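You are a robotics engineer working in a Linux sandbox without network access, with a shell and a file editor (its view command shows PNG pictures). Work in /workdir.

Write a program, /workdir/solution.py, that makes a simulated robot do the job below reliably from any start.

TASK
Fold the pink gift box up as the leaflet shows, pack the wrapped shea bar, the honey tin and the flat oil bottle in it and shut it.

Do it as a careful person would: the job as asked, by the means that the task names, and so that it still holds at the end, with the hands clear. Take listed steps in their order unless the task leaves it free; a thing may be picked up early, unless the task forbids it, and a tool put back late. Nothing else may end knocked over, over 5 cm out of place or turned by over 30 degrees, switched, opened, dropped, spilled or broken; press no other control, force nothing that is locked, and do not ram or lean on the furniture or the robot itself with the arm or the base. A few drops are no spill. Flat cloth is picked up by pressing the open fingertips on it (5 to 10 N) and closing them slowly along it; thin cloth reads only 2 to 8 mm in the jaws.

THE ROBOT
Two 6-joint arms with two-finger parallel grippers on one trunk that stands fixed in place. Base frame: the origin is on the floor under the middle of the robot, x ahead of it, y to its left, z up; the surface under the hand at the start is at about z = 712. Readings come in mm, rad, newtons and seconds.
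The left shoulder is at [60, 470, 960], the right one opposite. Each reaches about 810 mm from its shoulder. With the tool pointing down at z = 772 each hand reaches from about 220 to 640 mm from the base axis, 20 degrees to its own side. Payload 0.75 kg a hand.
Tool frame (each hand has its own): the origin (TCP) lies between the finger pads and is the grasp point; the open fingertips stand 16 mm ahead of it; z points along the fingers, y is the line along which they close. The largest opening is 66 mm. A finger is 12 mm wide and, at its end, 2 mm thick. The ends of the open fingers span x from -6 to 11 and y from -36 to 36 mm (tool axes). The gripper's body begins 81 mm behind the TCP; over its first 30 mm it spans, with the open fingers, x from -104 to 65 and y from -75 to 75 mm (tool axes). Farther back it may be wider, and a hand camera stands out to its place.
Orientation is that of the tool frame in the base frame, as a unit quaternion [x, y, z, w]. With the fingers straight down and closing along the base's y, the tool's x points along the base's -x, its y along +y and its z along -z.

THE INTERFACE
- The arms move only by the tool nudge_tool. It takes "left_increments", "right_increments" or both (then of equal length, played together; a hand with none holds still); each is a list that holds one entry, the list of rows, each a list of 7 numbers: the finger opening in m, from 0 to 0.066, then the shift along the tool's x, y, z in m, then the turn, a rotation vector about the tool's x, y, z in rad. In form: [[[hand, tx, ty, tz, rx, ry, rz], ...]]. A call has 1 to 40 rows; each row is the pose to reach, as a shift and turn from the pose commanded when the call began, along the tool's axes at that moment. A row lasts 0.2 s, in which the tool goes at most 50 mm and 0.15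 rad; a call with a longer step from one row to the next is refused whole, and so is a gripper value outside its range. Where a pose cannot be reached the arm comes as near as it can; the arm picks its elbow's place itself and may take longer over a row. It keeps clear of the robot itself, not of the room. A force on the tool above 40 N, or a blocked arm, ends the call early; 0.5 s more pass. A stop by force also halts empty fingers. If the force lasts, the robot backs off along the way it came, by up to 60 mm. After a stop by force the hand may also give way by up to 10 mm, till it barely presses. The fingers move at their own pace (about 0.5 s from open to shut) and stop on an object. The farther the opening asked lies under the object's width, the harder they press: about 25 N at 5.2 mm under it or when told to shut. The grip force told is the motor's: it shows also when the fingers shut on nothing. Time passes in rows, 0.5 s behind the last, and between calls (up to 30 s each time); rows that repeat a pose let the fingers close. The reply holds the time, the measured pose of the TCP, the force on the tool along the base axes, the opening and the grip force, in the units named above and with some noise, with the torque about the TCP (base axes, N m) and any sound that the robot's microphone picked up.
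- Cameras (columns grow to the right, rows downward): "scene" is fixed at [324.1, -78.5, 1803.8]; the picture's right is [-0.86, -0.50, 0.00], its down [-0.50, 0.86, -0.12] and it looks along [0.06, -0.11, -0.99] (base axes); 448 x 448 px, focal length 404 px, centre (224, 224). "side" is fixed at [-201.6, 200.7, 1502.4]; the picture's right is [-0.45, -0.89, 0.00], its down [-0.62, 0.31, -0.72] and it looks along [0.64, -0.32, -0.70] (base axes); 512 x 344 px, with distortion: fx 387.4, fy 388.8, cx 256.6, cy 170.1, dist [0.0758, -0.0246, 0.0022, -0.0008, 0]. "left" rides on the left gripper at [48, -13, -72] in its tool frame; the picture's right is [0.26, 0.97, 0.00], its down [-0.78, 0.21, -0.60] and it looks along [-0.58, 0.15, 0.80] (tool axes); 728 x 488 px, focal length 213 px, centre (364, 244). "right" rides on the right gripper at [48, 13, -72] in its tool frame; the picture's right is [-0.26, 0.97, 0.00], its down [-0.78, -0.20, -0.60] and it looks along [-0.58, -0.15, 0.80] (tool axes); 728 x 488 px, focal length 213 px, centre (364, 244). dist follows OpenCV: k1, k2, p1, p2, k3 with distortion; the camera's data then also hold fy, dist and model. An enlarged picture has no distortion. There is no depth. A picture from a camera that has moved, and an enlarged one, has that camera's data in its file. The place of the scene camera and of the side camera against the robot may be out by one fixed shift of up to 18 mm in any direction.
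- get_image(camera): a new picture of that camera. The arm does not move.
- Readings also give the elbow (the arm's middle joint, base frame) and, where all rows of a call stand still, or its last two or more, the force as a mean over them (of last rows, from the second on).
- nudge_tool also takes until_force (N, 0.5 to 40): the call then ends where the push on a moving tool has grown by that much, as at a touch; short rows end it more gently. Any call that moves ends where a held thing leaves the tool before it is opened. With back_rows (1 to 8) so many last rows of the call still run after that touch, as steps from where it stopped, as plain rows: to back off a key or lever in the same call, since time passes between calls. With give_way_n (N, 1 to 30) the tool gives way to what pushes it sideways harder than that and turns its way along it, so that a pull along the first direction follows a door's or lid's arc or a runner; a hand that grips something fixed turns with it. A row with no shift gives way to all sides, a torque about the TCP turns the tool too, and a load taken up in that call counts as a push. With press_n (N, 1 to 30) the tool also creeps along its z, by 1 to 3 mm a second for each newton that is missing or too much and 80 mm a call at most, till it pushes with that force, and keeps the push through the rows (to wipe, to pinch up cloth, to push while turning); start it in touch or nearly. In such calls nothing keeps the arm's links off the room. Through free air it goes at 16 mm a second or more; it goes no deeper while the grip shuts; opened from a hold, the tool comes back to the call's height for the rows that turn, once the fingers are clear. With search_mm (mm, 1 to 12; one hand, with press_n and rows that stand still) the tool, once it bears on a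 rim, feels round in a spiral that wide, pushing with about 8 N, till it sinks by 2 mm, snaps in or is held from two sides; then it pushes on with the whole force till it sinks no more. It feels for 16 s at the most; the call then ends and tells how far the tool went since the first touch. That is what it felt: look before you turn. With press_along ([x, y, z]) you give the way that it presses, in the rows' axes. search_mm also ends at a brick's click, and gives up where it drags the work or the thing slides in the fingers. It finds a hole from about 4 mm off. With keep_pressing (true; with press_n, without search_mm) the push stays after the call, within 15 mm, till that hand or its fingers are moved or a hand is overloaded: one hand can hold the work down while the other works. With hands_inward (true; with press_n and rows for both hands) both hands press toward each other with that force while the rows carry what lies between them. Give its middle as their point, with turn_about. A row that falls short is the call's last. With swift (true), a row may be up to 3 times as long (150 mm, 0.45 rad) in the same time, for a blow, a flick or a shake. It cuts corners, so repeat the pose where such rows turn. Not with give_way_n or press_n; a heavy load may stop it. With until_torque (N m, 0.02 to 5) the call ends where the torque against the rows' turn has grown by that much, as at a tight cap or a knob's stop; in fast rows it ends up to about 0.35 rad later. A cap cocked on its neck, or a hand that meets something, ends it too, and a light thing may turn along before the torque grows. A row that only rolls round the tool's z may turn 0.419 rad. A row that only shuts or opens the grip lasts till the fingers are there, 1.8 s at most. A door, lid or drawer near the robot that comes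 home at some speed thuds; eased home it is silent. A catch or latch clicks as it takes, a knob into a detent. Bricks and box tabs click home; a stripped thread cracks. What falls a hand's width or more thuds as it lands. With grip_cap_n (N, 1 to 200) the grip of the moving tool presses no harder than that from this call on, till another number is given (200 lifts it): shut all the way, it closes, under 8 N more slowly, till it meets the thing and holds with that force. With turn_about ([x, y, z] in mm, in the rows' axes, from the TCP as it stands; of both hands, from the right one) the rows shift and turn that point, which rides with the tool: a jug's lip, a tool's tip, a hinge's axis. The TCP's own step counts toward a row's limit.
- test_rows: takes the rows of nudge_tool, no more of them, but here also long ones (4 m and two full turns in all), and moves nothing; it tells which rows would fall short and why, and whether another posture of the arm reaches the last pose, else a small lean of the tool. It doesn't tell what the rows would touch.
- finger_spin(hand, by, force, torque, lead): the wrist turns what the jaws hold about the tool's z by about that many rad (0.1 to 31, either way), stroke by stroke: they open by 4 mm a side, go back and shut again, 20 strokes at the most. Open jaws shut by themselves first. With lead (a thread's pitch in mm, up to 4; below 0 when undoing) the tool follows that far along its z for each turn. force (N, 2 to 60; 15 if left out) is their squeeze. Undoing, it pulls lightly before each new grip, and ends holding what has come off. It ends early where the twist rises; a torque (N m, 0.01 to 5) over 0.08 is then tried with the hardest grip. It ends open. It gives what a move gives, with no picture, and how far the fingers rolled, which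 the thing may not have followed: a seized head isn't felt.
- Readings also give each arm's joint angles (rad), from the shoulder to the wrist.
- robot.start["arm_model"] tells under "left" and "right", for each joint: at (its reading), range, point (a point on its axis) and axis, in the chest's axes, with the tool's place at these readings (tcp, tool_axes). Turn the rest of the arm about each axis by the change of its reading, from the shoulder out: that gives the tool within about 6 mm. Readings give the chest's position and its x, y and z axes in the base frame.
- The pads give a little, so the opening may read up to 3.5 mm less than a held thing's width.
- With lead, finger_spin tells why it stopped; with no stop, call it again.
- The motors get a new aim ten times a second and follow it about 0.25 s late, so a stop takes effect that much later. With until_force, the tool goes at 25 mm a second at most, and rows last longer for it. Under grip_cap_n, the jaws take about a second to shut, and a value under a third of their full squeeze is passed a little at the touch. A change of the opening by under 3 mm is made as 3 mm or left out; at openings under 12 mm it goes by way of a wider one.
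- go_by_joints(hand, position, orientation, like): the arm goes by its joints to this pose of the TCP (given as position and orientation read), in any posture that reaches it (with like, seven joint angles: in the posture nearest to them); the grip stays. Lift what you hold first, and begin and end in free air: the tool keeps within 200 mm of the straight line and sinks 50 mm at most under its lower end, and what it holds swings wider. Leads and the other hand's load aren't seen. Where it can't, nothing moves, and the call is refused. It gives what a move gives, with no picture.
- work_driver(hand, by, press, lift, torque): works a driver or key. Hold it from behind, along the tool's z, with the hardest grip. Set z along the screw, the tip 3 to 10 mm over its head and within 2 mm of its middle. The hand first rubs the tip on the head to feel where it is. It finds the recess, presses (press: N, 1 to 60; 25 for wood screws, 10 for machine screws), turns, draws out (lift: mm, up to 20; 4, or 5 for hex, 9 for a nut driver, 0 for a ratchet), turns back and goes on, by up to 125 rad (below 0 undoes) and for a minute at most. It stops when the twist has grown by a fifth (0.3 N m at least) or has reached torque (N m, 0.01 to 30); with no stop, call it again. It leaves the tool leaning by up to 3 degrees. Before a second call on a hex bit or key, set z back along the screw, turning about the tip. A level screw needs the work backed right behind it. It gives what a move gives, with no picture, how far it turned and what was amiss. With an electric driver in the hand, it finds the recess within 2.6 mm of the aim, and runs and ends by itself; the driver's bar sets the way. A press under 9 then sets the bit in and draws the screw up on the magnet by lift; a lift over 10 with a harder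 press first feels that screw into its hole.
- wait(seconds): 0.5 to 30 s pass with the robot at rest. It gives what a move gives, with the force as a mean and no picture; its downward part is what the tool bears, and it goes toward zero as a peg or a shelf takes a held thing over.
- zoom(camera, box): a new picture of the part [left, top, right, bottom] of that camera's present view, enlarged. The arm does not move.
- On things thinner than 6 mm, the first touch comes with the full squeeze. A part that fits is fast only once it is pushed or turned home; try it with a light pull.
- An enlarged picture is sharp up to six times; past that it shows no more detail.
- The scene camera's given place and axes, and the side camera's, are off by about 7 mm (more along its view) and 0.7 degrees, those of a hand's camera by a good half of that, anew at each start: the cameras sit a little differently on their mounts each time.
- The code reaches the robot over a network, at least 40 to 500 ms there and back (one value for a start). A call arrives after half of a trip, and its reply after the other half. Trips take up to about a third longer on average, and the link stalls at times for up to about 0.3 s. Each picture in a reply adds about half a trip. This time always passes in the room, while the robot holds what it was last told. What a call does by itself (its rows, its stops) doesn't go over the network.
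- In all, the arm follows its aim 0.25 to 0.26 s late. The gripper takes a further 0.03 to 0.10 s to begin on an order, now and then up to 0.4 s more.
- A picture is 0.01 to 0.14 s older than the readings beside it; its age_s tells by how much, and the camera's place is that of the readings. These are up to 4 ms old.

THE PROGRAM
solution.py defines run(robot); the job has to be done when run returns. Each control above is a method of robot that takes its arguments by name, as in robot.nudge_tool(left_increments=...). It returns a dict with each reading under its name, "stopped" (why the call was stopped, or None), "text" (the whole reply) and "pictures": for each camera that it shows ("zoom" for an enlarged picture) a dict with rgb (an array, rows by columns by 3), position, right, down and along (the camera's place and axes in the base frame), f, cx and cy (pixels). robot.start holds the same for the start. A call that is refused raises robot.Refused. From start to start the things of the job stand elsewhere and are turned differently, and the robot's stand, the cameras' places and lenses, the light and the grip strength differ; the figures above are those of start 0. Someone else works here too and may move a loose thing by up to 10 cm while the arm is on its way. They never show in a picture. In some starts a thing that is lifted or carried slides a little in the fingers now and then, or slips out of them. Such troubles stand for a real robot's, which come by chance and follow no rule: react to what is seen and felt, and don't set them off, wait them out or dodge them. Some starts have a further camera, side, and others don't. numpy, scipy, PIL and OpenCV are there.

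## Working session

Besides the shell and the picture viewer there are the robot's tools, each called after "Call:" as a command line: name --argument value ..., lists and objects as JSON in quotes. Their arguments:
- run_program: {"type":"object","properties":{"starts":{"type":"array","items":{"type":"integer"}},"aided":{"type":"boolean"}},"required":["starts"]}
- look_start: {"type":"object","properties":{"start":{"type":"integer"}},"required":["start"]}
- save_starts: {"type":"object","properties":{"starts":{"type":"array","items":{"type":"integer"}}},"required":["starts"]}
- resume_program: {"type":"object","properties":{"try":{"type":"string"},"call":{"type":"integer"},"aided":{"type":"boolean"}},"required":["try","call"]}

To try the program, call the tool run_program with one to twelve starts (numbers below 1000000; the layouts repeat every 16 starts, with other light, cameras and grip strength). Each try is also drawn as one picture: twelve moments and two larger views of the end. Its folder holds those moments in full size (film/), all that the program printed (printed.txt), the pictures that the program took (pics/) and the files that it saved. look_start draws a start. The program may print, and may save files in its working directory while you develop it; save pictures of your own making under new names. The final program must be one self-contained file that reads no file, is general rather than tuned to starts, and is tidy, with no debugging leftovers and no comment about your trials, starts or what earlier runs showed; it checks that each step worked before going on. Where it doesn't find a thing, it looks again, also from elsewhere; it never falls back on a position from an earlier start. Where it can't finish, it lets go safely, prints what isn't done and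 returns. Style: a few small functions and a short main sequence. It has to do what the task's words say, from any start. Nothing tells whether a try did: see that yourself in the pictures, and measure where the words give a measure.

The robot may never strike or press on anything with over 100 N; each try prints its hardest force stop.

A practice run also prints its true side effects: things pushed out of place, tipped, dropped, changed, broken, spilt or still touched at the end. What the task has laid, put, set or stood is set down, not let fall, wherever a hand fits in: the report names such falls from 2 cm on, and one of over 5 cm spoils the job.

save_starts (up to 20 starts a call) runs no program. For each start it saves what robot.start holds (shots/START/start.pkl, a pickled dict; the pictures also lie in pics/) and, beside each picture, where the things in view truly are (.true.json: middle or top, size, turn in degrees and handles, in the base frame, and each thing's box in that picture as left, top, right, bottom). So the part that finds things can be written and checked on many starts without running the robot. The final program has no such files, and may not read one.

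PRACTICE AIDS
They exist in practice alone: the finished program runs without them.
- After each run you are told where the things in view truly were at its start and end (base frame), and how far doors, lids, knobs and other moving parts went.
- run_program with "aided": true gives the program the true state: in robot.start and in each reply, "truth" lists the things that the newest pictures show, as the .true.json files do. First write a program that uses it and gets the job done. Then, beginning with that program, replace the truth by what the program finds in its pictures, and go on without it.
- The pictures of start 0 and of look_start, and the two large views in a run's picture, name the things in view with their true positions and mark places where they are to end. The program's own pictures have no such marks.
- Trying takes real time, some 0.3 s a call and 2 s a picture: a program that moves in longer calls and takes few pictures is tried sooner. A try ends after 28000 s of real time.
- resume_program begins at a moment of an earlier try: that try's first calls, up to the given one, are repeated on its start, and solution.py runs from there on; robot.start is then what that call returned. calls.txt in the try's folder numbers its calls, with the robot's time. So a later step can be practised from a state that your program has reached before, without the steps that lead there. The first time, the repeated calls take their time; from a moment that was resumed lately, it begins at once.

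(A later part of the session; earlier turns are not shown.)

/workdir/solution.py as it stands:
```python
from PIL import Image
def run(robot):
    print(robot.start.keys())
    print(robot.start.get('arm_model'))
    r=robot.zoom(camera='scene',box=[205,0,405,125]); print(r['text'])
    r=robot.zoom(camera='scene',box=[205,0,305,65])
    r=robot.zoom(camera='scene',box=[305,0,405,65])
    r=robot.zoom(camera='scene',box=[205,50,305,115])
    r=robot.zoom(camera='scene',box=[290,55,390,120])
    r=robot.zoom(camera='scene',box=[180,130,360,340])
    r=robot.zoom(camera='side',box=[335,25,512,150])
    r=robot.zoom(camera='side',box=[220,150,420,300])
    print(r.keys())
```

View /tmp/leaf.png

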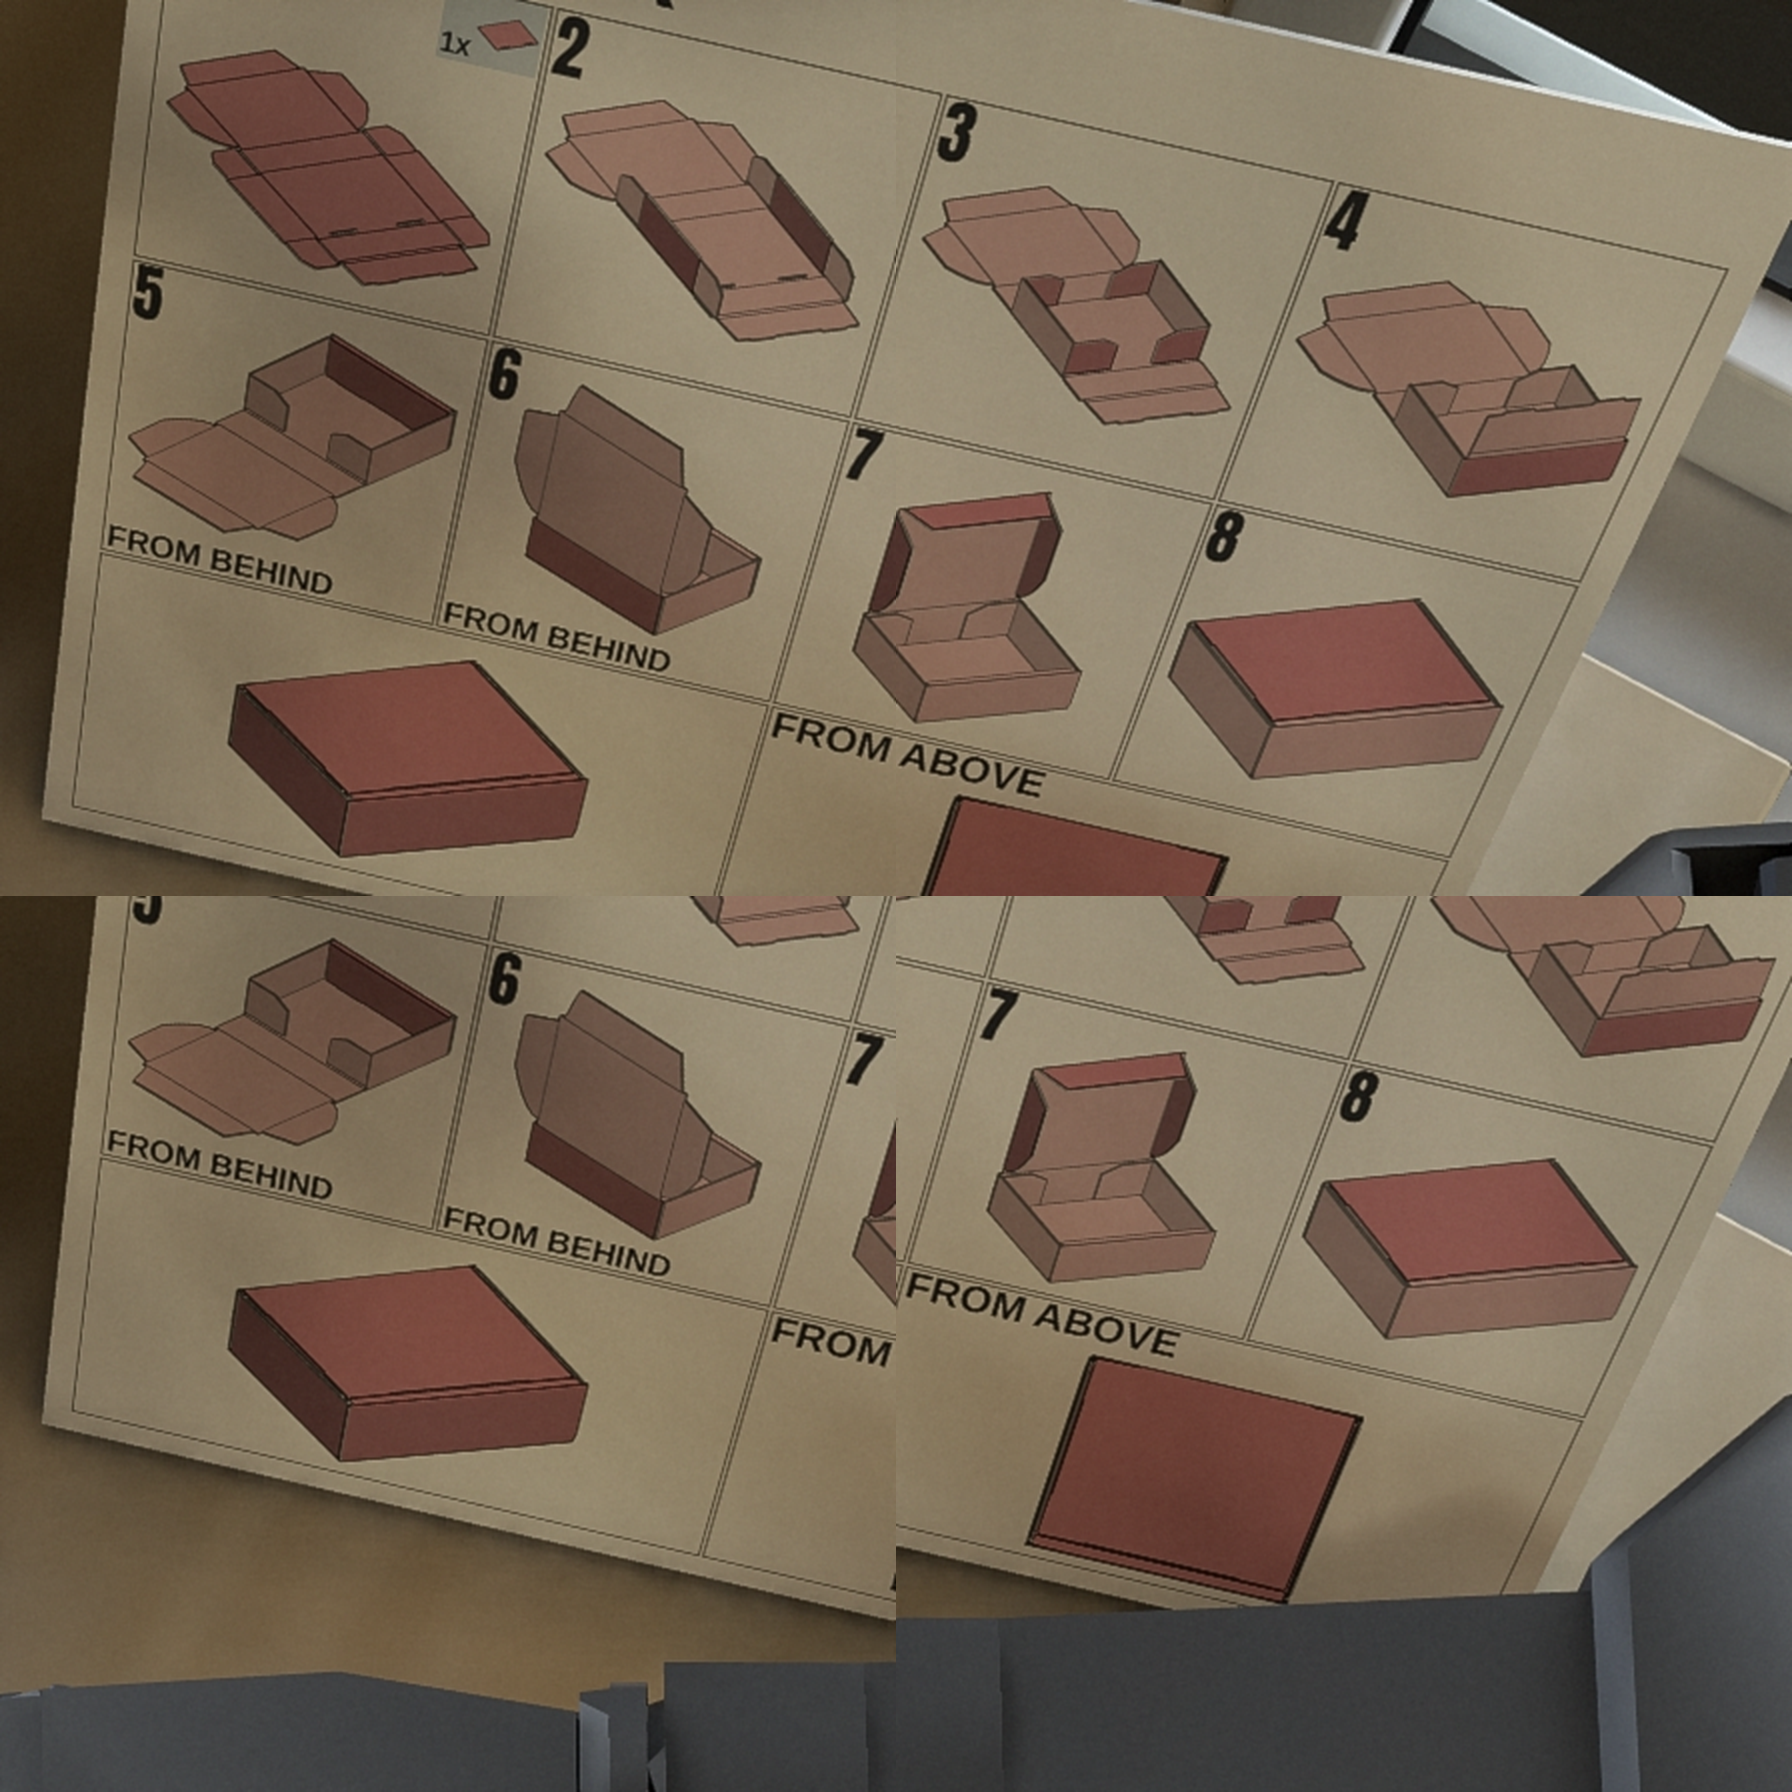

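View /tmp/all.png

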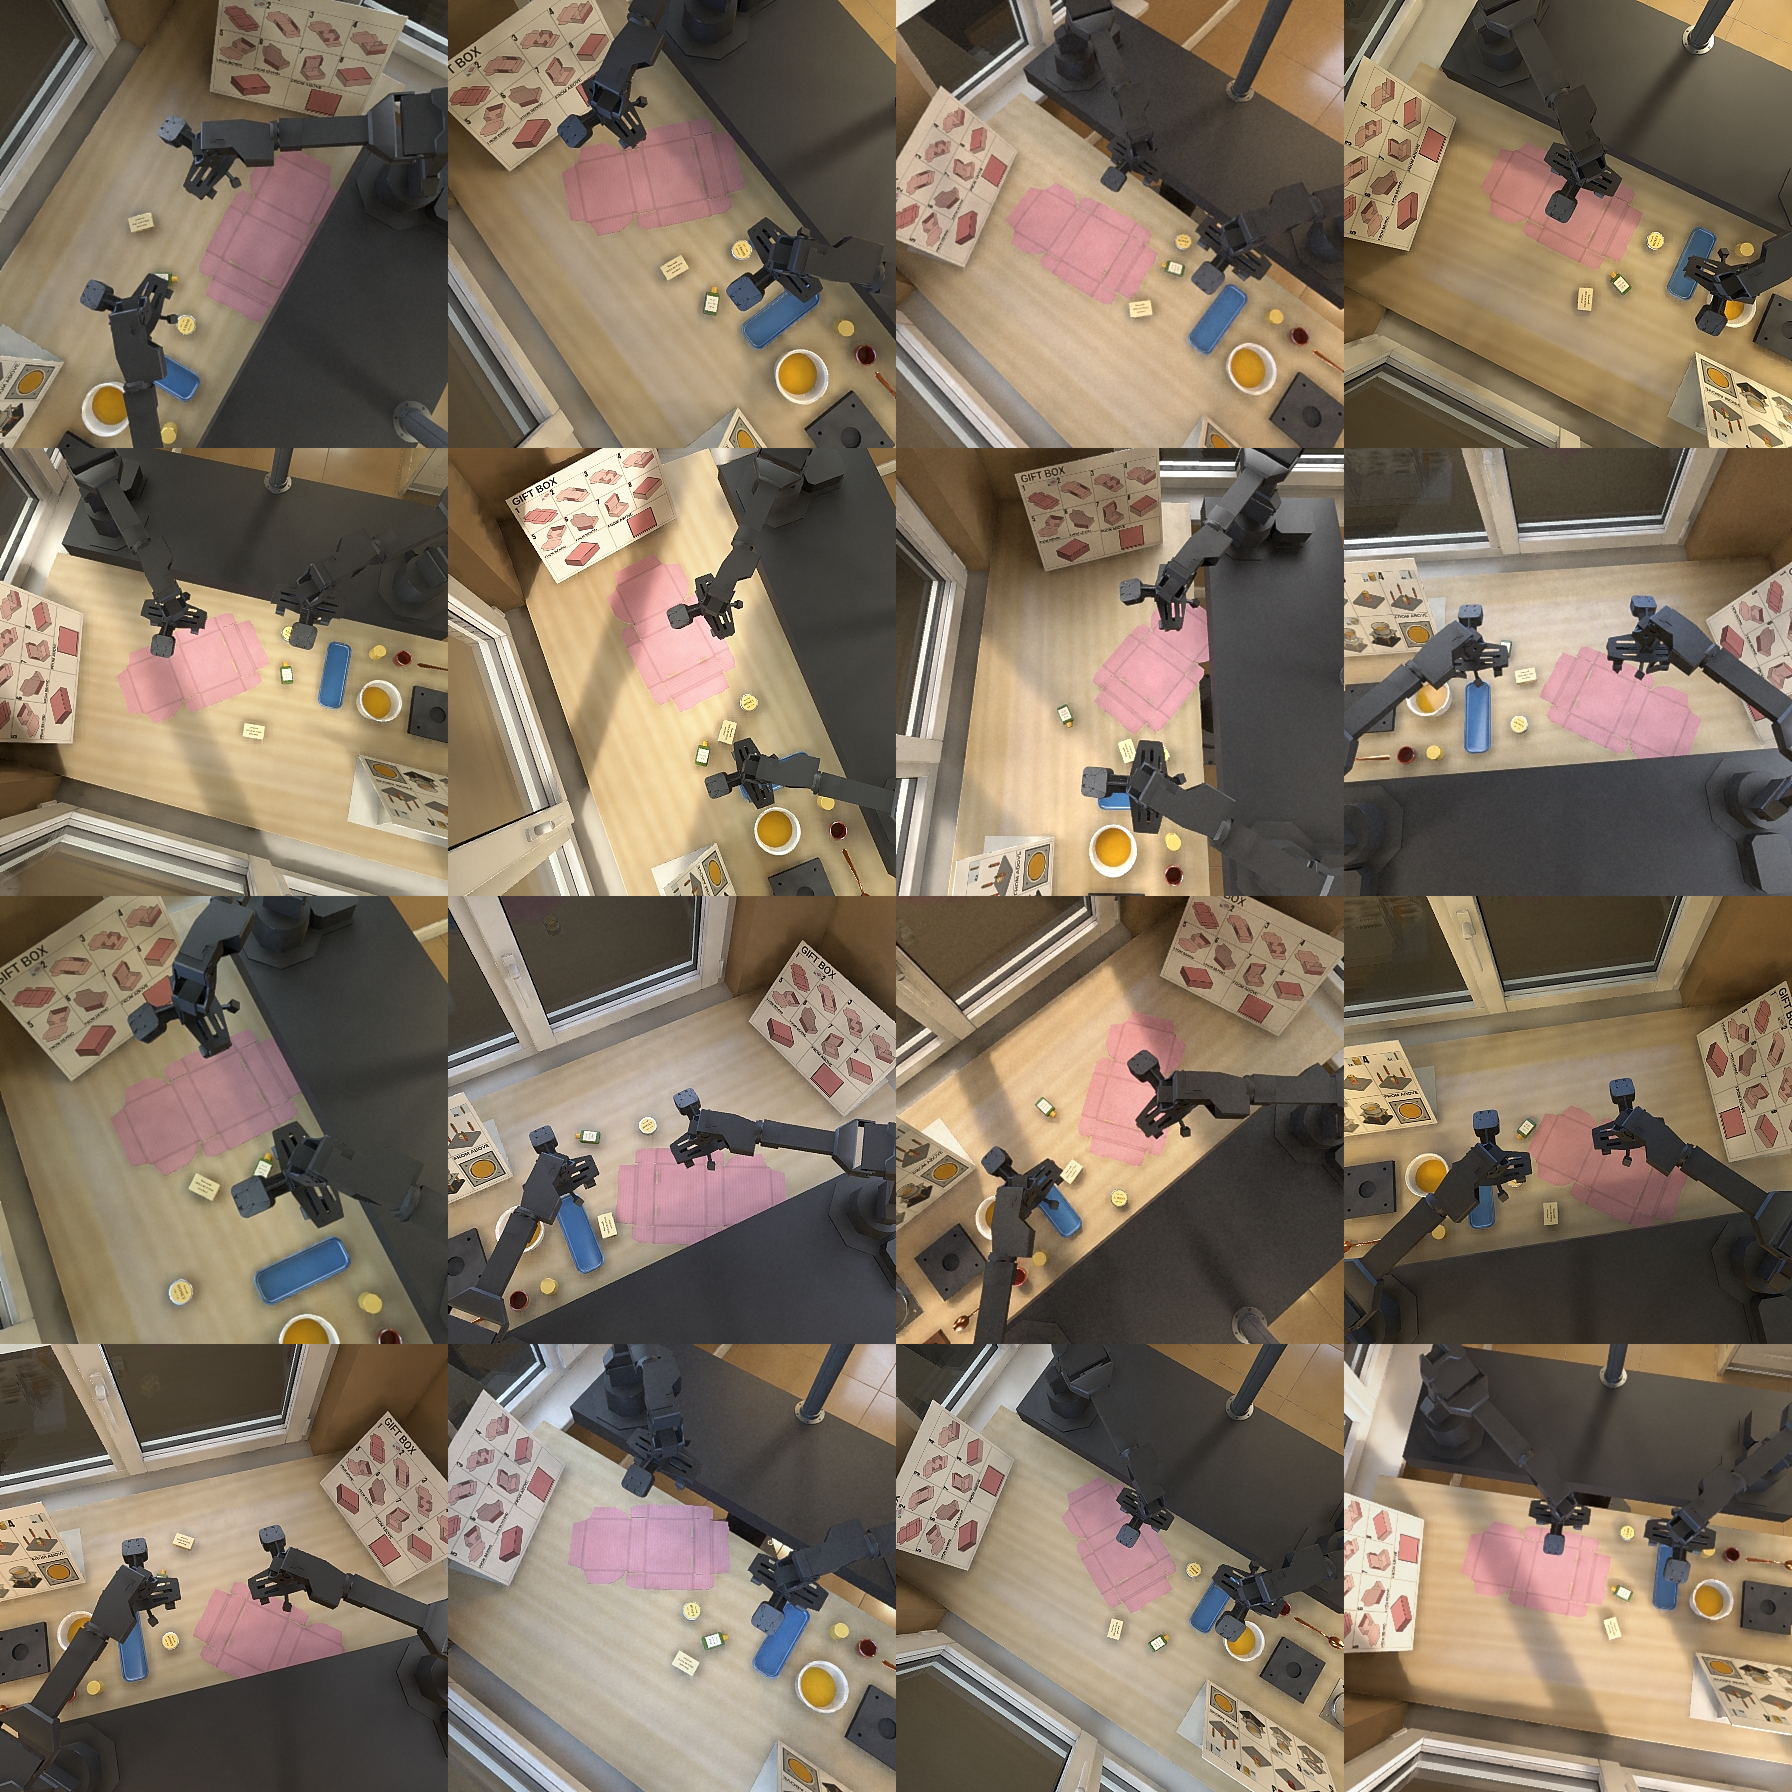

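```bash
cd /workdir; python3 - <<'E'
import pickle,json,glob,numpy as np,collections
acc=collections.defaultdict(lambda:collections.defaultdict(list))
for s in range(16):
    th={}
    for f in glob.glob(f'shots/{s}/pics/*.true.json'):
        for t in json.load(open(f))['things']: th[t['name']]=t
    b=th['pink gift box'];a=np.radians(b['yaw']);R=np.array([[np.cos(a),-np.sin(a),0],[np.sin(a),np.cos(a),0],[0,0,1]]);c=np.array(b['centre'])
    for n,t in th.items():
        if 'pink gift box ' in n:
            for k in('centre','pivot','top'):
                if k in t: acc[n][k].append((np.array(t[k])-c)@R)
            if 'axis' in t: acc[n]['axis'].append(np.array(t['axis'])@R)
            for h in t.get('handles',[]): acc[n]['h'].append((np.array(h)-c)@R)
            if 'shut_open' in t: acc[n]['so'].append(t['shut_open'])
    if 'leaflet' in th: print(s,th['leaflet'])
for n in sorted(acc): print(n[14:].ljust(16),{k:np.round(np.mean(v,0),1).tolist() for k,v in acc[n].items()},len(acc[n]['centre']))
import scipy,cv2,PIL;print(np.__version__,scipy.__version__,cv2.__version__,PIL.__version__)
E
python3 -c "import matplotlib" ; which gcc g++ cc; python3 -c "import sys,pkgutil;print([m.name for m in pkgutil.iter_modules() if 'site-packages' in str(m.module_finder)])"
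```

```text
1 {'name': 'leaflet', 'centre': [486.0, -603.0, 845.0], 'size': [420.0, 193.0, 265.0], 'yaw': -177.0, 'tilt': 0, 'foot_top_z': [712.0, 977.0]}
back wall        {'centre': [0.2, 95.6, 0.0], 'pivot': [0.2, 71.4, 0.0], 'axis': [1.0, -0.0, 0.0], 'so': [90.0, 0.0]} 15
front wall       {'centre': [-0.4, -95.9, 0.0], 'pivot': [-0.2, -71.8, 0.0], 'axis': [-1.0, 0.0, 0.0], 'so': [90.0, 0.0]} 15
inner wall       {'centre': [-0.7, -150.2, 0.0], 'pivot': [-0.5, -126.7, 0.0], 'axis': [-1.0, 0.0, 0.0], 'h': [-0.5, -165.9, 0.0], 'so': [90.0, 0.0]} 11
inside           {'top': [0.0, 1.4, 2.0]} 0
left back ear    {'centre': [-110.6, 95.3, 0.0], 'pivot': [-111.2, 68.4, 0.0], 'axis': [1.0, -0.0, 0.0], 'h': [-100.8, 115.7, 0.0], 'so': [90.0, 0.0]} 10
left front ear   {'centre': [-110.9, -97.3, 0.0], 'pivot': [-111.5, -68.0, 0.0], 'axis': [-1.0, 0.0, 0.0], 'h': [-101.3, -119.7, 0.0], 'so': [90.0, 0.0]} 5
left lid wing    {'centre': [-100.3, 189.0, 0.0], 'pivot': [-82.2, 186.0, 0.0], 'axis': [-0.0, 1.0, 0.0], 'h': [-114.3, 199.9, 0.0], 'so': [90.0, 0.0]} 7
left side        {'centre': [-110.7, -0.1, 0.0], 'pivot': [-86.4, -0.1, 0.0], 'axis': [0.0, 1.0, 0.0], 'so': [90.0, 0.0]} 14
lid              {'centre': [0.2, 186.1, 0.0], 'pivot': [0.2, 119.5, 0.0], 'axis': [1.0, -0.0, 0.0], 'so': [90.0, 0.0]} 11
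lid flap         {'centre': [1.4, 272.1, 0.0], 'pivot': [1.5, 252.4, 0.0], 'axis': [1.0, -0.0, 0.0], 'h': [1.1, 285.1, 0.0], 'so': [90.0, 0.0]} 1
right back ear   {'centre': [110.7, 94.9, 0.0], 'pivot': [111.4, 67.9, 0.0], 'axis': [1.0, -0.0, 0.0], 'h': [106.4, 115.5, 0.0], 'so': [90.0, 0.0]} 14
right front ear  {'centre': [110.1, -97.7, 0.0], 'pivot': [111.0, -68.7, 0.0], 'axis': [-1.0, 0.0, 0.0], 'h': [105.9, -120.7, 0.0], 'so': [90.0, 0.0]} 11
right lid wing   {'centre': [100.3, 189.2, 0.0], 'pivot': [82.1, 186.0, 0.0], 'axis': [-0.0, -1.0, 0.0], 'h': [114.3, 200.0, 0.0], 'so': [90.0, 0.0]} 9
right side       {'centre': [110.5, -0.3, 0.0], 'pivot': [86.5, -0.4, 0.0], 'axis': [-0.0, -1.0, 0.0], 'so': [90.0, 0.0]} 15
wall top         {'centre': [-0.4, -123.3, 0.0], 'pivot': [-0.4, -119.8, 0.0], 'axis': [-1.0, 0.0, 0.0], 'so': [90.0, 0.0]} 12
2.3.5 1.16.1 4.12.0 12.3.0
['OpenGL', 'PIL', 'absl', 'etils', 'fsspec', 'glfw', 'importlib_resources', 'mujoco', 'numpy', 'scipy', 'typing_extensions', 'zipp']Traceback (most recent call last):
  File "<string>", line 1, in <module>
    import matplotlib
ModuleNotFoundError: No module named 'matplotlib'
which: no gcc in (/usr/local/sbin:/usr/local/bin:/usr/sbin:/usr/bin:/sbin:/bin)
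which: no g++ in (/usr/local/sbin:/usr/local/bin:/usr/sbin:/usr/bin:/sbin:/bin)
which: no cc in (/usr/local/sbin:/usr/local/bin:/usr/sbin:/usr/bin:/sbin:/bin)
```

```bash
mkdir -p /workdir/dev; cd /workdir; cat > dev/lib0.py <<'E'
import numpy as np, pickle, os
from scipy.spatial.transform import Rotation as Rot, Slerp
np.set_printoptions(precision=1, suppress=True, linewidth=200)
UP=np.array([0,0,1.])
def unit(v):
    v=np.asarray(v,float); return v/np.linalg.norm(v)
def frame(z,y):
    z=unit(z); y=np.asarray(y,float); y=unit(y-z*(y@z)); return np.column_stack([np.cross(y,z),y,z])
def rotv(R): return Rot.from_matrix(R).as_rotvec()
def rot(axis,deg): return Rot.from_rotvec(unit(axis)*np.radians(deg)).as_matrix()
class Rig:
    def __init__(s,robot,state=None):
        s.r=robot; s.last=robot.start; s.n=0; s.log={}
        s.cmd={h:[*s.pose(h),66.] for h in('left','right')}
        if state: s.cmd=state['cmd']; s.n=state['n']
    def pose(s,h): return np.array(s.last[h+'_position'],float),Rot.from_quat(s.last[h+'_orientation']).as_matrix()
    def call(s,name,**k):
        r=getattr(s.r,name)(**k); s.n+=1
        if 'left_position' in r: s.last=r
        if 'truth' in r: s.truth=r['truth']
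        return r
    def save(s):
        s.log[s.n]=pickle.loads(pickle.dumps({'cmd':s.cmd,'n':s.n})); pickle.dump(s.log,open('state.pkl','wb'))
    def rows(s,paths,**k):
        args={}
        for h,path in paths.items():
            p0,R0,_=s.cmd[h]
            args[h+'_increments']=[[[g/1000,*((p-p0)@R0/1000).tolist(),*rotv(R0.T@R).tolist()] for p,R,g in path]]
        r=s.call('nudge_tool',**args,**k)
        for h,path in paths.items():
            s.cmd[h]=list(path[-1])
            if r['stopped']: s.cmd[h]=[*s.pose(h),path[-1][2]]
        s.save(); return r
    def line(s,h,p=None,R=None,g=None,n=None,step=30,hold=0):
        p0,R0,g0=s.cmd[h]; p=p0 if p is None else np.array(p,float); R=R0 if R is None else R; g=g0 if g is None else g
        rv=rotv(R0.T@R)
        n=n or max(1,int(np.ceil(max(np.linalg.norm(p-p0)/step,np.linalg.norm(rv)/.12))))
        out=[(p0+(p-p0)*t,R0@Rot.from_rotvec(rv*t).as_matrix(),g) for t in np.arange(1,n+1)/n]
        return out+[out[-1]]*hold
    def go(s,h,p=None,R=None,g=None,n=None,step=30,hold=0,**k):
        r=s.rows({h:s.line(h,p,R,g,n,step,hold)},**k); s.show(h); return r
    def show(s,h):
        p,R=s.pose(h); c=s.cmd[h]
        print(s.n,h,'t=%.1f'%s.last['clock'],'cmd',c[0],'err',p-c[0],np.degrees(rotv(R@c[1].T)),'F',s.last[h+'_force'],'w',s.last[h+'_gripper_width'],s.last[h+'_gripper_force'],s.last['stopped'] or '')
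    def zoom(s,cam,box):
        r=s.call('zoom',camera=cam,box=[int(b) for b in box]); s.save(); return r['pictures']['zoom']
    def image(s,cam):
        r=s.call('get_image',camera=cam); s.save(); return r['pictures'][cam]
    def look(s,cam,pt,half):
        c=s.cams[cam]; u,v=project(c,pt); H,W=c['rgb'].shape[:2]; hv=half*H/W
        u=np.clip(u,half,W-half); v=np.clip(v,hv,H-hv)
        return s.zoom(cam,[u-half,v-hv,u+half,v+hv])
def project(c,P):
    d=np.asarray(P,float)-c['position']; z=d@c['along']
    return np.stack([c['cx']+c['f']*(d@c['right'])/z,c['cy']+c['f']*(d@c['down'])/z],-1)
DOWN=frame([0,0,-1],[0,1,0])
E
cat dev/lib0.py > solution.py; cat >> solution.py <<'E'
def run(robot):
    print(os.getcwd(), os.path.exists('/workdir/dev/lib0.py'))
    g=Rig(robot); g.cams=robot.start['pictures']
    r=g.go('right',[300,-420,1000],DOWN); print(r['text']); print(list(r['pictures']))
    g.go('left',[300,330,1000],DOWN)
    g.look('scene',[432,-150,713],110)
    for p in([360,0,713],[500,0,713],[360,-130,713],[500,-130,713],[360,-300,713],[500,-300,713]): g.look('scene',p,38)
    g.go('right',[380,-100,850],DOWN)
    g.go('right',hold=3)
    g.look('side',[380,-100,880],60)
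    g.go('right',g=0,hold=4)
    g.go('right',R=rot(UP,90)@DOWN)
    g.look('side',[380,-100,880],60)
    g.go('right',[400,-100,850],frame([0,1,0],[1,0,0]),g=66)
    g.look('scene',[400,-150,850],50)
    g.go('right',g=0,hold=4)
    g.look('scene',[400,-150,850],50)
    g.go('right',[400,-100,850],frame([0,1,0],[0,0,1]))
    g.look('scene',[400,-150,850],50)
    g.go('right',[400,-100,800],DOWN)
    for d in([5,0,0],[5,0,0],[-5,0,0],[-5,0,0],[0,5,0],[0,5,0],[0,-5,0],[0,-5,0],[0,0,5],[0,0,5],[0,0,-5],[0,0,-5]):
        g.go('right',g.cmd['right'][0]+d)
    r=g.go('right',[400,-100,700],until_force=5); print(r['text'])
    g.go('right',hold=3)
    g.go('right',g.cmd['right'][0]+[0,0,-5],hold=3)
    g.go('right',g.cmd['right'][0]+[0,0,-5],hold=3)
    g.go('right',g.cmd['right'][0]+[0,0,-5],hold=3)
    g.image('right')
    g.go('right',g.cmd['right'][0]+[0,0,50],hold=3)
E
```

```text
(no output)
```

Call:
run_program --starts '[15]'

```text
start 15: the program ran to its end; ended at 71 s after 41 calls; force stops 0; side effects: none; picture: runs/003_start15/film.png
truly, at the start (base frame, mm): pink gift box middle [432.0, -93.0, 713.0], turned 178.0 degrees; wrapped shea bar middle [586.0, 116.0, 722.0], turned -154.0 degrees; pink gift box inside top [432.0, -94.0, 715.0], turned 178.0 degrees; honey tin middle [274.0, 125.0, 722.0], turned -2.0 degrees; flat oil bottle middle [470.0, 131.0, 721.0], turned 162.0 degrees; pink gift box right side middle [321.0, -88.0, 713.0], turned to 0.0 degrees (shut 90.0, open 0.0); pink gift box right front ear middle [325.0, 9.0, 713.0], turned to -0.0 degrees (shut 90.0, open 0.0); pink gift box right back ear middle [317.0, -183.0, 713.0], turned to 0.0 degrees (shut 90.0, open 0.0); pink gift box front wall middle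 [436.0, 3.0, 713.0], turned to -0.0 degrees (shut 90.0, open 0.0); pink gift box back wall middle [428.0, -188.0, 713.0], turned to -0.0 degrees (shut 90.0, open 0.0); pink gift box wall top middle [437.0, 30.0, 713.0], turned to -0.0 degrees (shut 90.0, open 0.0); pink gift box inner wall middle [438.0, 57.0, 713.0], turned to 0.0 degrees (shut 90.0, open 0.0); pink gift box right lid wing middle [324.0, -278.0, 713.0], turned to 0.0 degrees (shut 90.0, open 0.0); pink gift box left side middle [542.0, -97.0, 713.0], turned to 0.0 degrees (shut 90.0, open 0.0); blue dish middle [396.0, 270.0, 719.0], turned 0.0 degrees; pink gift box lid middle [424.0, -279.0, 713.0], turned to -0.0 degrees (shut 90.0, open 0.0)
truly, at the end (base frame, mm): pink gift box middle [432.0, -92.0, 713.0], turned 178.0 degrees; wrapped shea bar middle [586.0, 116.0, 722.0], turned -154.0 degrees; pink gift box inside top [432.0, -94.0, 715.0], turned 178.0 degrees; honey tin middle [274.0, 125.0, 722.0], turned -2.0 degrees; flat oil bottle middle [470.0, 131.0, 721.0], turned 162.0 degrees; pink gift box right side middle [322.0, -88.0, 714.0], turned to 0.0 degrees (shut 90.0, open 0.0); pink gift box back wall middle [428.0, -188.0, 713.0], turned to 0.0 degrees (shut 90.0, open 0.0); pink gift box front wall middle [436.0, 4.0, 714.0], turned to 0.0 degrees (shut 90.0, open 0.0); pink gift box right back ear middle [318.0, -183.0, 714.0], turned to 0.0 degrees (shut 90.0, open 0.0); pink gift box right front ear middle [326.0, 10.0, 714.0], turned to 0.0 degrees (shut 90.0, open 0.0); pink gift box wall top middle [437.0, 31.0, 714.0], turned to -0.0 degrees (shut 90.0, open 0.0); pink gift box left side middle [543.0, -96.0, 714.0], turned to 0.0 degrees (shut 90.0, open 0.0); pink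 gift box inner wall middle [438.0, 58.0, 714.0], turned to -0.0 degrees (shut 90.0, open 0.0); pink gift box left back ear middle [539.0, -192.0, 714.0], turned to 0.0 degrees (shut 90.0, open 0.0); pink gift box left front ear middle [547.0, 1.0, 714.0], turned to 0.0 degrees (shut 90.0, open 0.0); pink gift box lid middle [425.0, -278.0, 714.0], turned to -0.0 degrees (shut 90.0, open 0.0)
truly, parts that move: pink gift box right side turns from 90 (shut) to 0 (open) degrees: 0 at the start, 0 to 0 on the way, 0 at the end; pink gift box right front ear turns from 90 (shut) to 0 (open) degrees: -0 at the start, -0 to -0 on the way, 0 at the end; pink gift box right back ear turns from 90 (shut) to 0 (open) degrees: 0 at the start, 0 to 0 on the way, 0 at the end; pink gift box front wall turns from 90 (shut) to 0 (open) degrees: -0 at the start, -0 to -0 on the way, 0 at the end; pink gift box back wall turns from 90 (shut) to 0 (open) degrees: -0 at the start, -0 to -0 on the way, 0 at the end; pink gift box wall top turns from 90 (shut) to 0 (open) degrees: -0 at the start, -0 to -0 on the way, -0 at the end; pink gift box inner wall turns from 90 (shut) to 0 (open) degrees: 0 at the start, 0 to 0 on the way, -0 at the end; pink gift box right lid wing turns from 90 (shut) to 0 (open) degrees: 0 at the start, 0 to 0 on the way, 0 at the end
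 25.8 
28 right t=49.4 cmd [400. -90. 800.] err [ 0.9 -1.9  3. ] [ 0.2  0.1 -0.2] F [-2.9, -3.0, 1.0] w 0.0 25.4 
29 right t=50.5 cmd [400. -95. 800.] err [-0.2  1.9  0.3] [ 0.1  0.2 -0.2] F [1.9, 1.5, 0.1] w 0.0 26.0 
30 right t=51.8 cmd [ 400. -100.  800.] err [-3.   0.6 -5.9] [-0.3  0.7 -0.2] F [2.4, 4.0, -1.2] w 0.0 25.6 
31 right t=53.0 cmd [ 400. -100.  805.] err [-3.   0.2 -7.6] [-0.5  0.8 -0.2] F [2.0, 1.9, -1.8] w 0.0 25.8 
32 right t=54.3 cmd [ 400. -100.  810.] err [-3.   0.1 -8.1] [-0.5  0.7 -0.2] F [2.0, 1.3, -2.2] w 0.0 26.2 
33 right t=55.5 cmd [ 400. -100.  805.] err [-2.   0.8 -3. ] [-0.1  0.5 -0.2] F [1.7, 0.4, -0.5] w 0.0 26.1 
34 right t=56.7 cmd [ 400. -100.  800.] err [-0.8  2.1  2.3] [ 0.2  0.1 -0.3] F [1.3, -0.1, 0.0] w 0.0 26.1 
35 right t=61.0 cmd [399.8 -98.1 729.6] err [0. 0. 0.] [0. 0. 0.] F [0.1, 0.2, 1.4] w 0.0 25.9 stopped in row 4 (right hand): the force on the tool changed by as much as was asked; the commanded pose now lies on the row's line, as far along as the tool got
clock: 61.0
left_position: [299.2, 328.8, 999.6]
left_orientation: [-0.002, 1.0, -0.003, 0.0]
left_force: [-0.1, 0.3, -0.2]
left_ft_torque: [-0.02, 0.0, -0.04]
left_gripper_width: 65.9
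left_gripper_force: 0.0
left_joint angles: [0.529, -0.246, 0.0, 2.039, 0.005, 1.347, 0.531]
left_elbow: [47.2, 478.1, 1265.0]
right_position: [399.8, -98.1, 729.6]
right_orientation: [0.003, 1.0, 0.002, 0.0]
right_force: [0.1, 0.2, 1.4]
right_ft_torque: [0.02, -0.01, -0.03]
right_gripper_width: 0.0
right_gripper_force: 25.9
right_joint angles: [0.829, 0.853, 0.0, 1.372, 0.005, 0.913, 0.831]
right_elbow: [239.1, -274.2, 1112.0]
right joints allow a turn about the tool's z of: [2.094, -3.84]
chest position: [0.0, 0.1, 959.9]
chest axes: [[1.0, 0.0, 0.0], [0.0, 1.0, 0.0], [0.0, 0.0, 1.0]]
stopped in row 4 (right hand): the force on the tool changed by as much as was asked; the commanded pose now lies on the row's line, as far along as the tool got
36 right t=62.8 cmd [399.8 -98.1 729.6] err [-0.2 -0.2  0. ] [0.  0.1 0. ] F [0.5, -0.4, -0.1] w 0.0 25.5 
37 right t=64.6 cmd [399.8 -98.1 724.6] err [0.2 0.1 4.9] [ 0.1 -0.  -0. ] F [0.6, 0.2, 3.2] w 0.0 26.1 
38 right t=66.4 cmd [399.8 -98.1 719.6] err [0.5 0.4 9.9] [ 0.1 -0.1 -0. ] F [-3.4, -4.3, 7.8] w 0.0 25.6 
39 right t=68.2 cmd [399.8 -98.1 714.6] err [ 1.2  1.1 14.9] [ 0.1 -0.2 -0. ] F [-6.1, -6.3, 13.4] w 0.0 25.8 
41 right t=70.9 cmd [399.8 -98.1 764.6] err [-1.4 -1.3 -5.2] [-0.6  0.6  0. ] F [1.7, 3.6, -2.5] w 0.0 25.6
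```

```bash
cd /workdir; ls runs; ls runs/*15/ runs/*15/pics; head -c 1500 runs/*15/calls.txt
```

```text
002_start0
003_start15
runs/003_start15/:
calls.txt
film
film.png
pics
printed.txt
solution.py
state.pkl

runs/003_start15/pics:
000_left.json
000_left.png
000_right.json
000_right.png
000_scene.json
000_scene.png
000_side.json
000_side.png
004_zoom.json
004_zoom.png
005_zoom.json
005_zoom.png
006_zoom.json
006_zoom.png
007_zoom.json
007_zoom.png
008_zoom.json
008_zoom.png
009_zoom.json
009_zoom.png
010_zoom.json
010_zoom.png
014_zoom.json
014_zoom.png
018_zoom.json
018_zoom.png
021_zoom.json
021_zoom.png
023_zoom.json
023_zoom.png
026_zoom.json
026_zoom.png
050_right.json
050_right.png
1 3.3 s nudge_tool
2 5.5 s nudge_tool
3 5.9 s zoom
4 6.6 s zoom
5 7.3 s zoom
6 8.0 s zoom
7 8.8 s zoom
8 9.4 s zoom
9 10.1 s zoom
10 14.1 s nudge_tool
11 15.9 s nudge_tool
12 16.4 s zoom
13 19.0 s nudge_tool
14 22.9 s nudge_tool
15 23.3 s zoom
16 29.9 s nudge_tool
17 30.4 s zoom
18 33.0 s nudge_tool
19 33.5 s zoom
20 37.5 s nudge_tool
21 38.0 s zoom
22 42.3 s nudge_tool
23 43.4 s nudge_tool
24 44.7 s nudge_tool
25 45.9 s nudge_tool
26 47.0 s nudge_tool
27 48.2 s nudge_tool
28 49.4 s nudge_tool
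29 50.5 s nudge_tool
30 51.8 s nudge_tool
31 53.0 s nudge_tool
32 54.3 s nudge_tool
33 55.5 s nudge_tool
34 56.7 s nudge_tool
35 61.0 s nudge_tool
36 62.8 s nudge_tool
37 64.6 s nudge_tool
38 66.4 s nudge_tool
39 68.2 s nudge_tool
40 68.6 s get_image
41 70.9 s nudge_tool
```

```bash
cd /workdir; head -60 runs/003_start15/printed.txt; cat > dev/mont.py <<'E'
import sys,glob
from PIL import Image, ImageDraw
# usage: mont.py cols width files...
cols=int(sys.argv[1]); w=int(sys.argv[2]); fs=sys.argv[3:]
ims=[Image.open(f).convert('RGB') for f in fs]
ims=[i.resize((w,int(i.height*w/i.width)),Image.LANCZOS) for i in ims]
rows=[ims[i:i+cols] for i in range(0,len(ims),cols)]
W=Image.new('RGB',(w*cols,sum(max(i.height for i in r) for r in rows))); y=0;k=0
for r in rows:
    for j,i in enumerate(r):
        ImageDraw.Draw(i).text((3,3),fs[k].split('/')[-1][:-4],fill=(255,255,0)); k+=1
        W.paste(i,(j*w,y))
    y+=max(i.height for i in r)
W.save('/tmp/m.png')
E
python3 dev/mont.py 3 448 runs/003_start15/pics/{004,021,023,026,014,018}_zoom.png runs/003_start15/pics/050_right.png
```

```text
/workdir/runs/003_start15 True
1 right t=3.3 cmd [ 300. -420. 1000.] err [ 1.5  1.9 -0.7] [ 0.7 -0.  -0.3] F [2.2, 0.7, 0.5] w 65.9 0.2 
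clock: 3.3
left_position: [371.5, 191.2, 996.0]
left_orientation: [0.002, 1.0, 0.008, -0.008]
left_force: [0.6, -1.4, -0.9]
left_ft_torque: [0.01, 0.01, -0.05]
left_gripper_width: 65.9
left_gripper_force: 0.1
left_joint angles: [0.73, 0.227, 0.0, 1.487, -0.002, 1.45, 0.726]
left_elbow: [154.1, 386.1, 1239.1]
right_position: [301.5, -418.1, 999.3]
right_orientation: [0.003, 1.0, 0.006, 0.0]
right_force: [2.2, 0.7, 0.5]
right_ft_torque: [-0.06, -0.06, -0.04]
right_gripper_width: 65.9
right_gripper_force: 0.2
right_joint angles: [0.201, -0.349, 0.0, 2.133, 0.014, 1.356, 0.202]
right_elbow: [14.0, -479.1, 1262.0]
right joints allow a turn about the tool's z of: [2.793, -3.142]
chest position: [0.0, 0.1, 959.9]
chest axes: [[1.0, 0.0, 0.0], [0.0, 1.0, 0.0], [0.0, 0.0, 1.0]]
[]
2 left t=5.5 cmd [ 300.  330. 1000.] err [ 0.7 -3.1  0. ] [-0.5  0.2  0.3] F [2.4, -0.7, 0.3] w 65.9 0.1 
10 right t=14.1 cmd [ 380. -100.  850.] err [-2.3 -1.3  3.3] [0.1 0.2 0. ] F [-1.9, -4.1, 0.4] w 65.9 0.0 
11 right t=15.9 cmd [ 380. -100.  850.] err [-1.3 -0.1  3.6] [0.2 0.2 0. ] F [-1.7, -2.6, 0.2] w 65.9 0.0 
13 right t=19.0 cmd [ 380. -100.  850.] err [-0.8  0.6  3.5] [ 0.5 -0.  -0.1] F [-1.0, -0.4, 0.8] w 0.0 25.3 
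14 right t=22.9 cmd [ 380. -100.  850.] err [0.2 1.  2.6] [ 0.6 -0.1 -0.6] F [-0.4, -0.9, 1.4] w 0.0 25.9 
16 right t=29.9 cmd [ 400. -100.  850.] err [ 0.   0.4 -4.9] [0.2 0.2 0. ] F [2.5, 0.7, -3.6] w 65.9 0.0 
18 right t=33.0 cmd [ 400. -100.  850.] err [ 1.   0.6 -4.1] [ 0.1  0.5 -0.3] F [0.8, 0.2, -3.2] w 0.0 25.8 
20 right t=37.5 cmd [ 400. -100.  850.] err [ 0.1  1.3 -4. ] [ 0.   1.  -0.2] F [1.8, -0.5, -1.7] w 0.0 25.7 
22 right t=42.3 cmd [ 400. -100.  800.] err [ 0.9 -0.6  2.4] [0.3 0.  0. ] F [-3.0, -3.6, 1.3] w 0.0 25.6 
23 right t=43.4 cmd [ 405. -100.  800.] err [-2.1  1.6  2. ] [ 0.3  0.1 -0.1] F [-2.9, -3.9, 0.7] w 0.0 26.1 
24 right t=44.7 cmd [ 410. -100.  800.] err [-2.8  2.2  2.3] [ 0.3  0.1 -0.2] F [-3.5, -2.7, 0.6] w 0.0 26.3 
25 right t=45.9 cmd [ 405. -100.  800.] err [1.7 1.4 0.8] [ 0.2  0.1 -0.2] F [2.1, 1.6, 0.0] w 0.0 26.7 
26 right t=47.0 cmd [ 400. -100.  800.] err [ 1.8 -1.  -4.6] [-0.2  0.5 -0.1] F [3.1, 3.2, -1.1] w 0.0 25.3 
27 right t=48.2 cmd [400. -95. 800.] err [-0.7 -3.5 -3.6] [-0.3  0.6 -0.2] F [-0.9, -2.0, -0.7] w 0.0 25.8 
28 right t=49.4 cmd [400. -90. 800.] err [ 0.9 -1.9  3. ] [ 0.2  0.1 -0.2] F [-2.9, -3.0, 1.0] w 0.0 25.4 
29 right t=50.5 cmd [400. -95. 800.] err [-0.2  1.9  0.3] [ 0.1  0.2 -0.2] F [1.9, 1.5, 0.1] w 0.0 26.0 
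30 right t=51.8 cmd [ 400. -100.  800.] err [-3.   0.6 -5.9] [-0.3  0.7 -0.2] F [2.4, 4.0, -1.2] w 0.0 25.6 
31 right t=53.0 cmd [ 400. -100.  805.] err [-3.   0.2 -7.6] [-0.5  0.8 -0.2] F [2.0, 1.9, -1.8] w 0.0 25.8 
32 right t=54.3 cmd [ 400. -100.  810.] err [-3.   0.1 -8.1] [-0.5  0.7 -0.2] F [2.0, 1.3, -2.2] w 0.0 26.2 
33 right t=55.5 cmd [ 400. -100.  805.] err [-2.   0.8 -3. ] [-0.1  0.5 -0.2] F [1.7, 0.4, -0.5] w 0.0 26.1 
34 right t=56.7 cmd [ 400. -100.  800.] err [-0.8  2.1  2.3] [ 0.2  0.1 -0.3] F [1.3, -0.1, 0.0] w 0.0 26.1 
35 right t=61.0 cmd [399.8 -98.1 729.6] err [0. 0. 0.] [0. 0. 0.] F [0.1, 0.2, 1.4] w 0.0 25.9 stopped in row 4 (right hand): the force on the tool changed by as much as was asked; the commanded pose now lies on the row's line, as far along as the tool got
clock: 61.0
left_position: [299.2, 328.8, 999.6]
left_orientation: [-0.002, 1.0, -0.003, 0.0]
left_force: [-0.1, 0.3, -0.2]
left_ft_torque: [-0.02, 0.0, -0.04]
left_gripper_width: 65.9
left_gripper_force: 0.0
left_joint angles: [0.529, -0.246, 0.0, 2.039, 0.005, 1.347, 0.531]
left_elbow: [47.2, 478.1, 1265.0]
right_position: [399.8, -98.1, 729.6]
right_orientation: [0.003, 1.0, 0.002, 0.0]
right_force: [0.1, 0.2, 1.4]
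right_ft_torque: [0.02, -0.01, -0.03]
right_gripper_width: 0.0
right_gripper_force: 25.9
```

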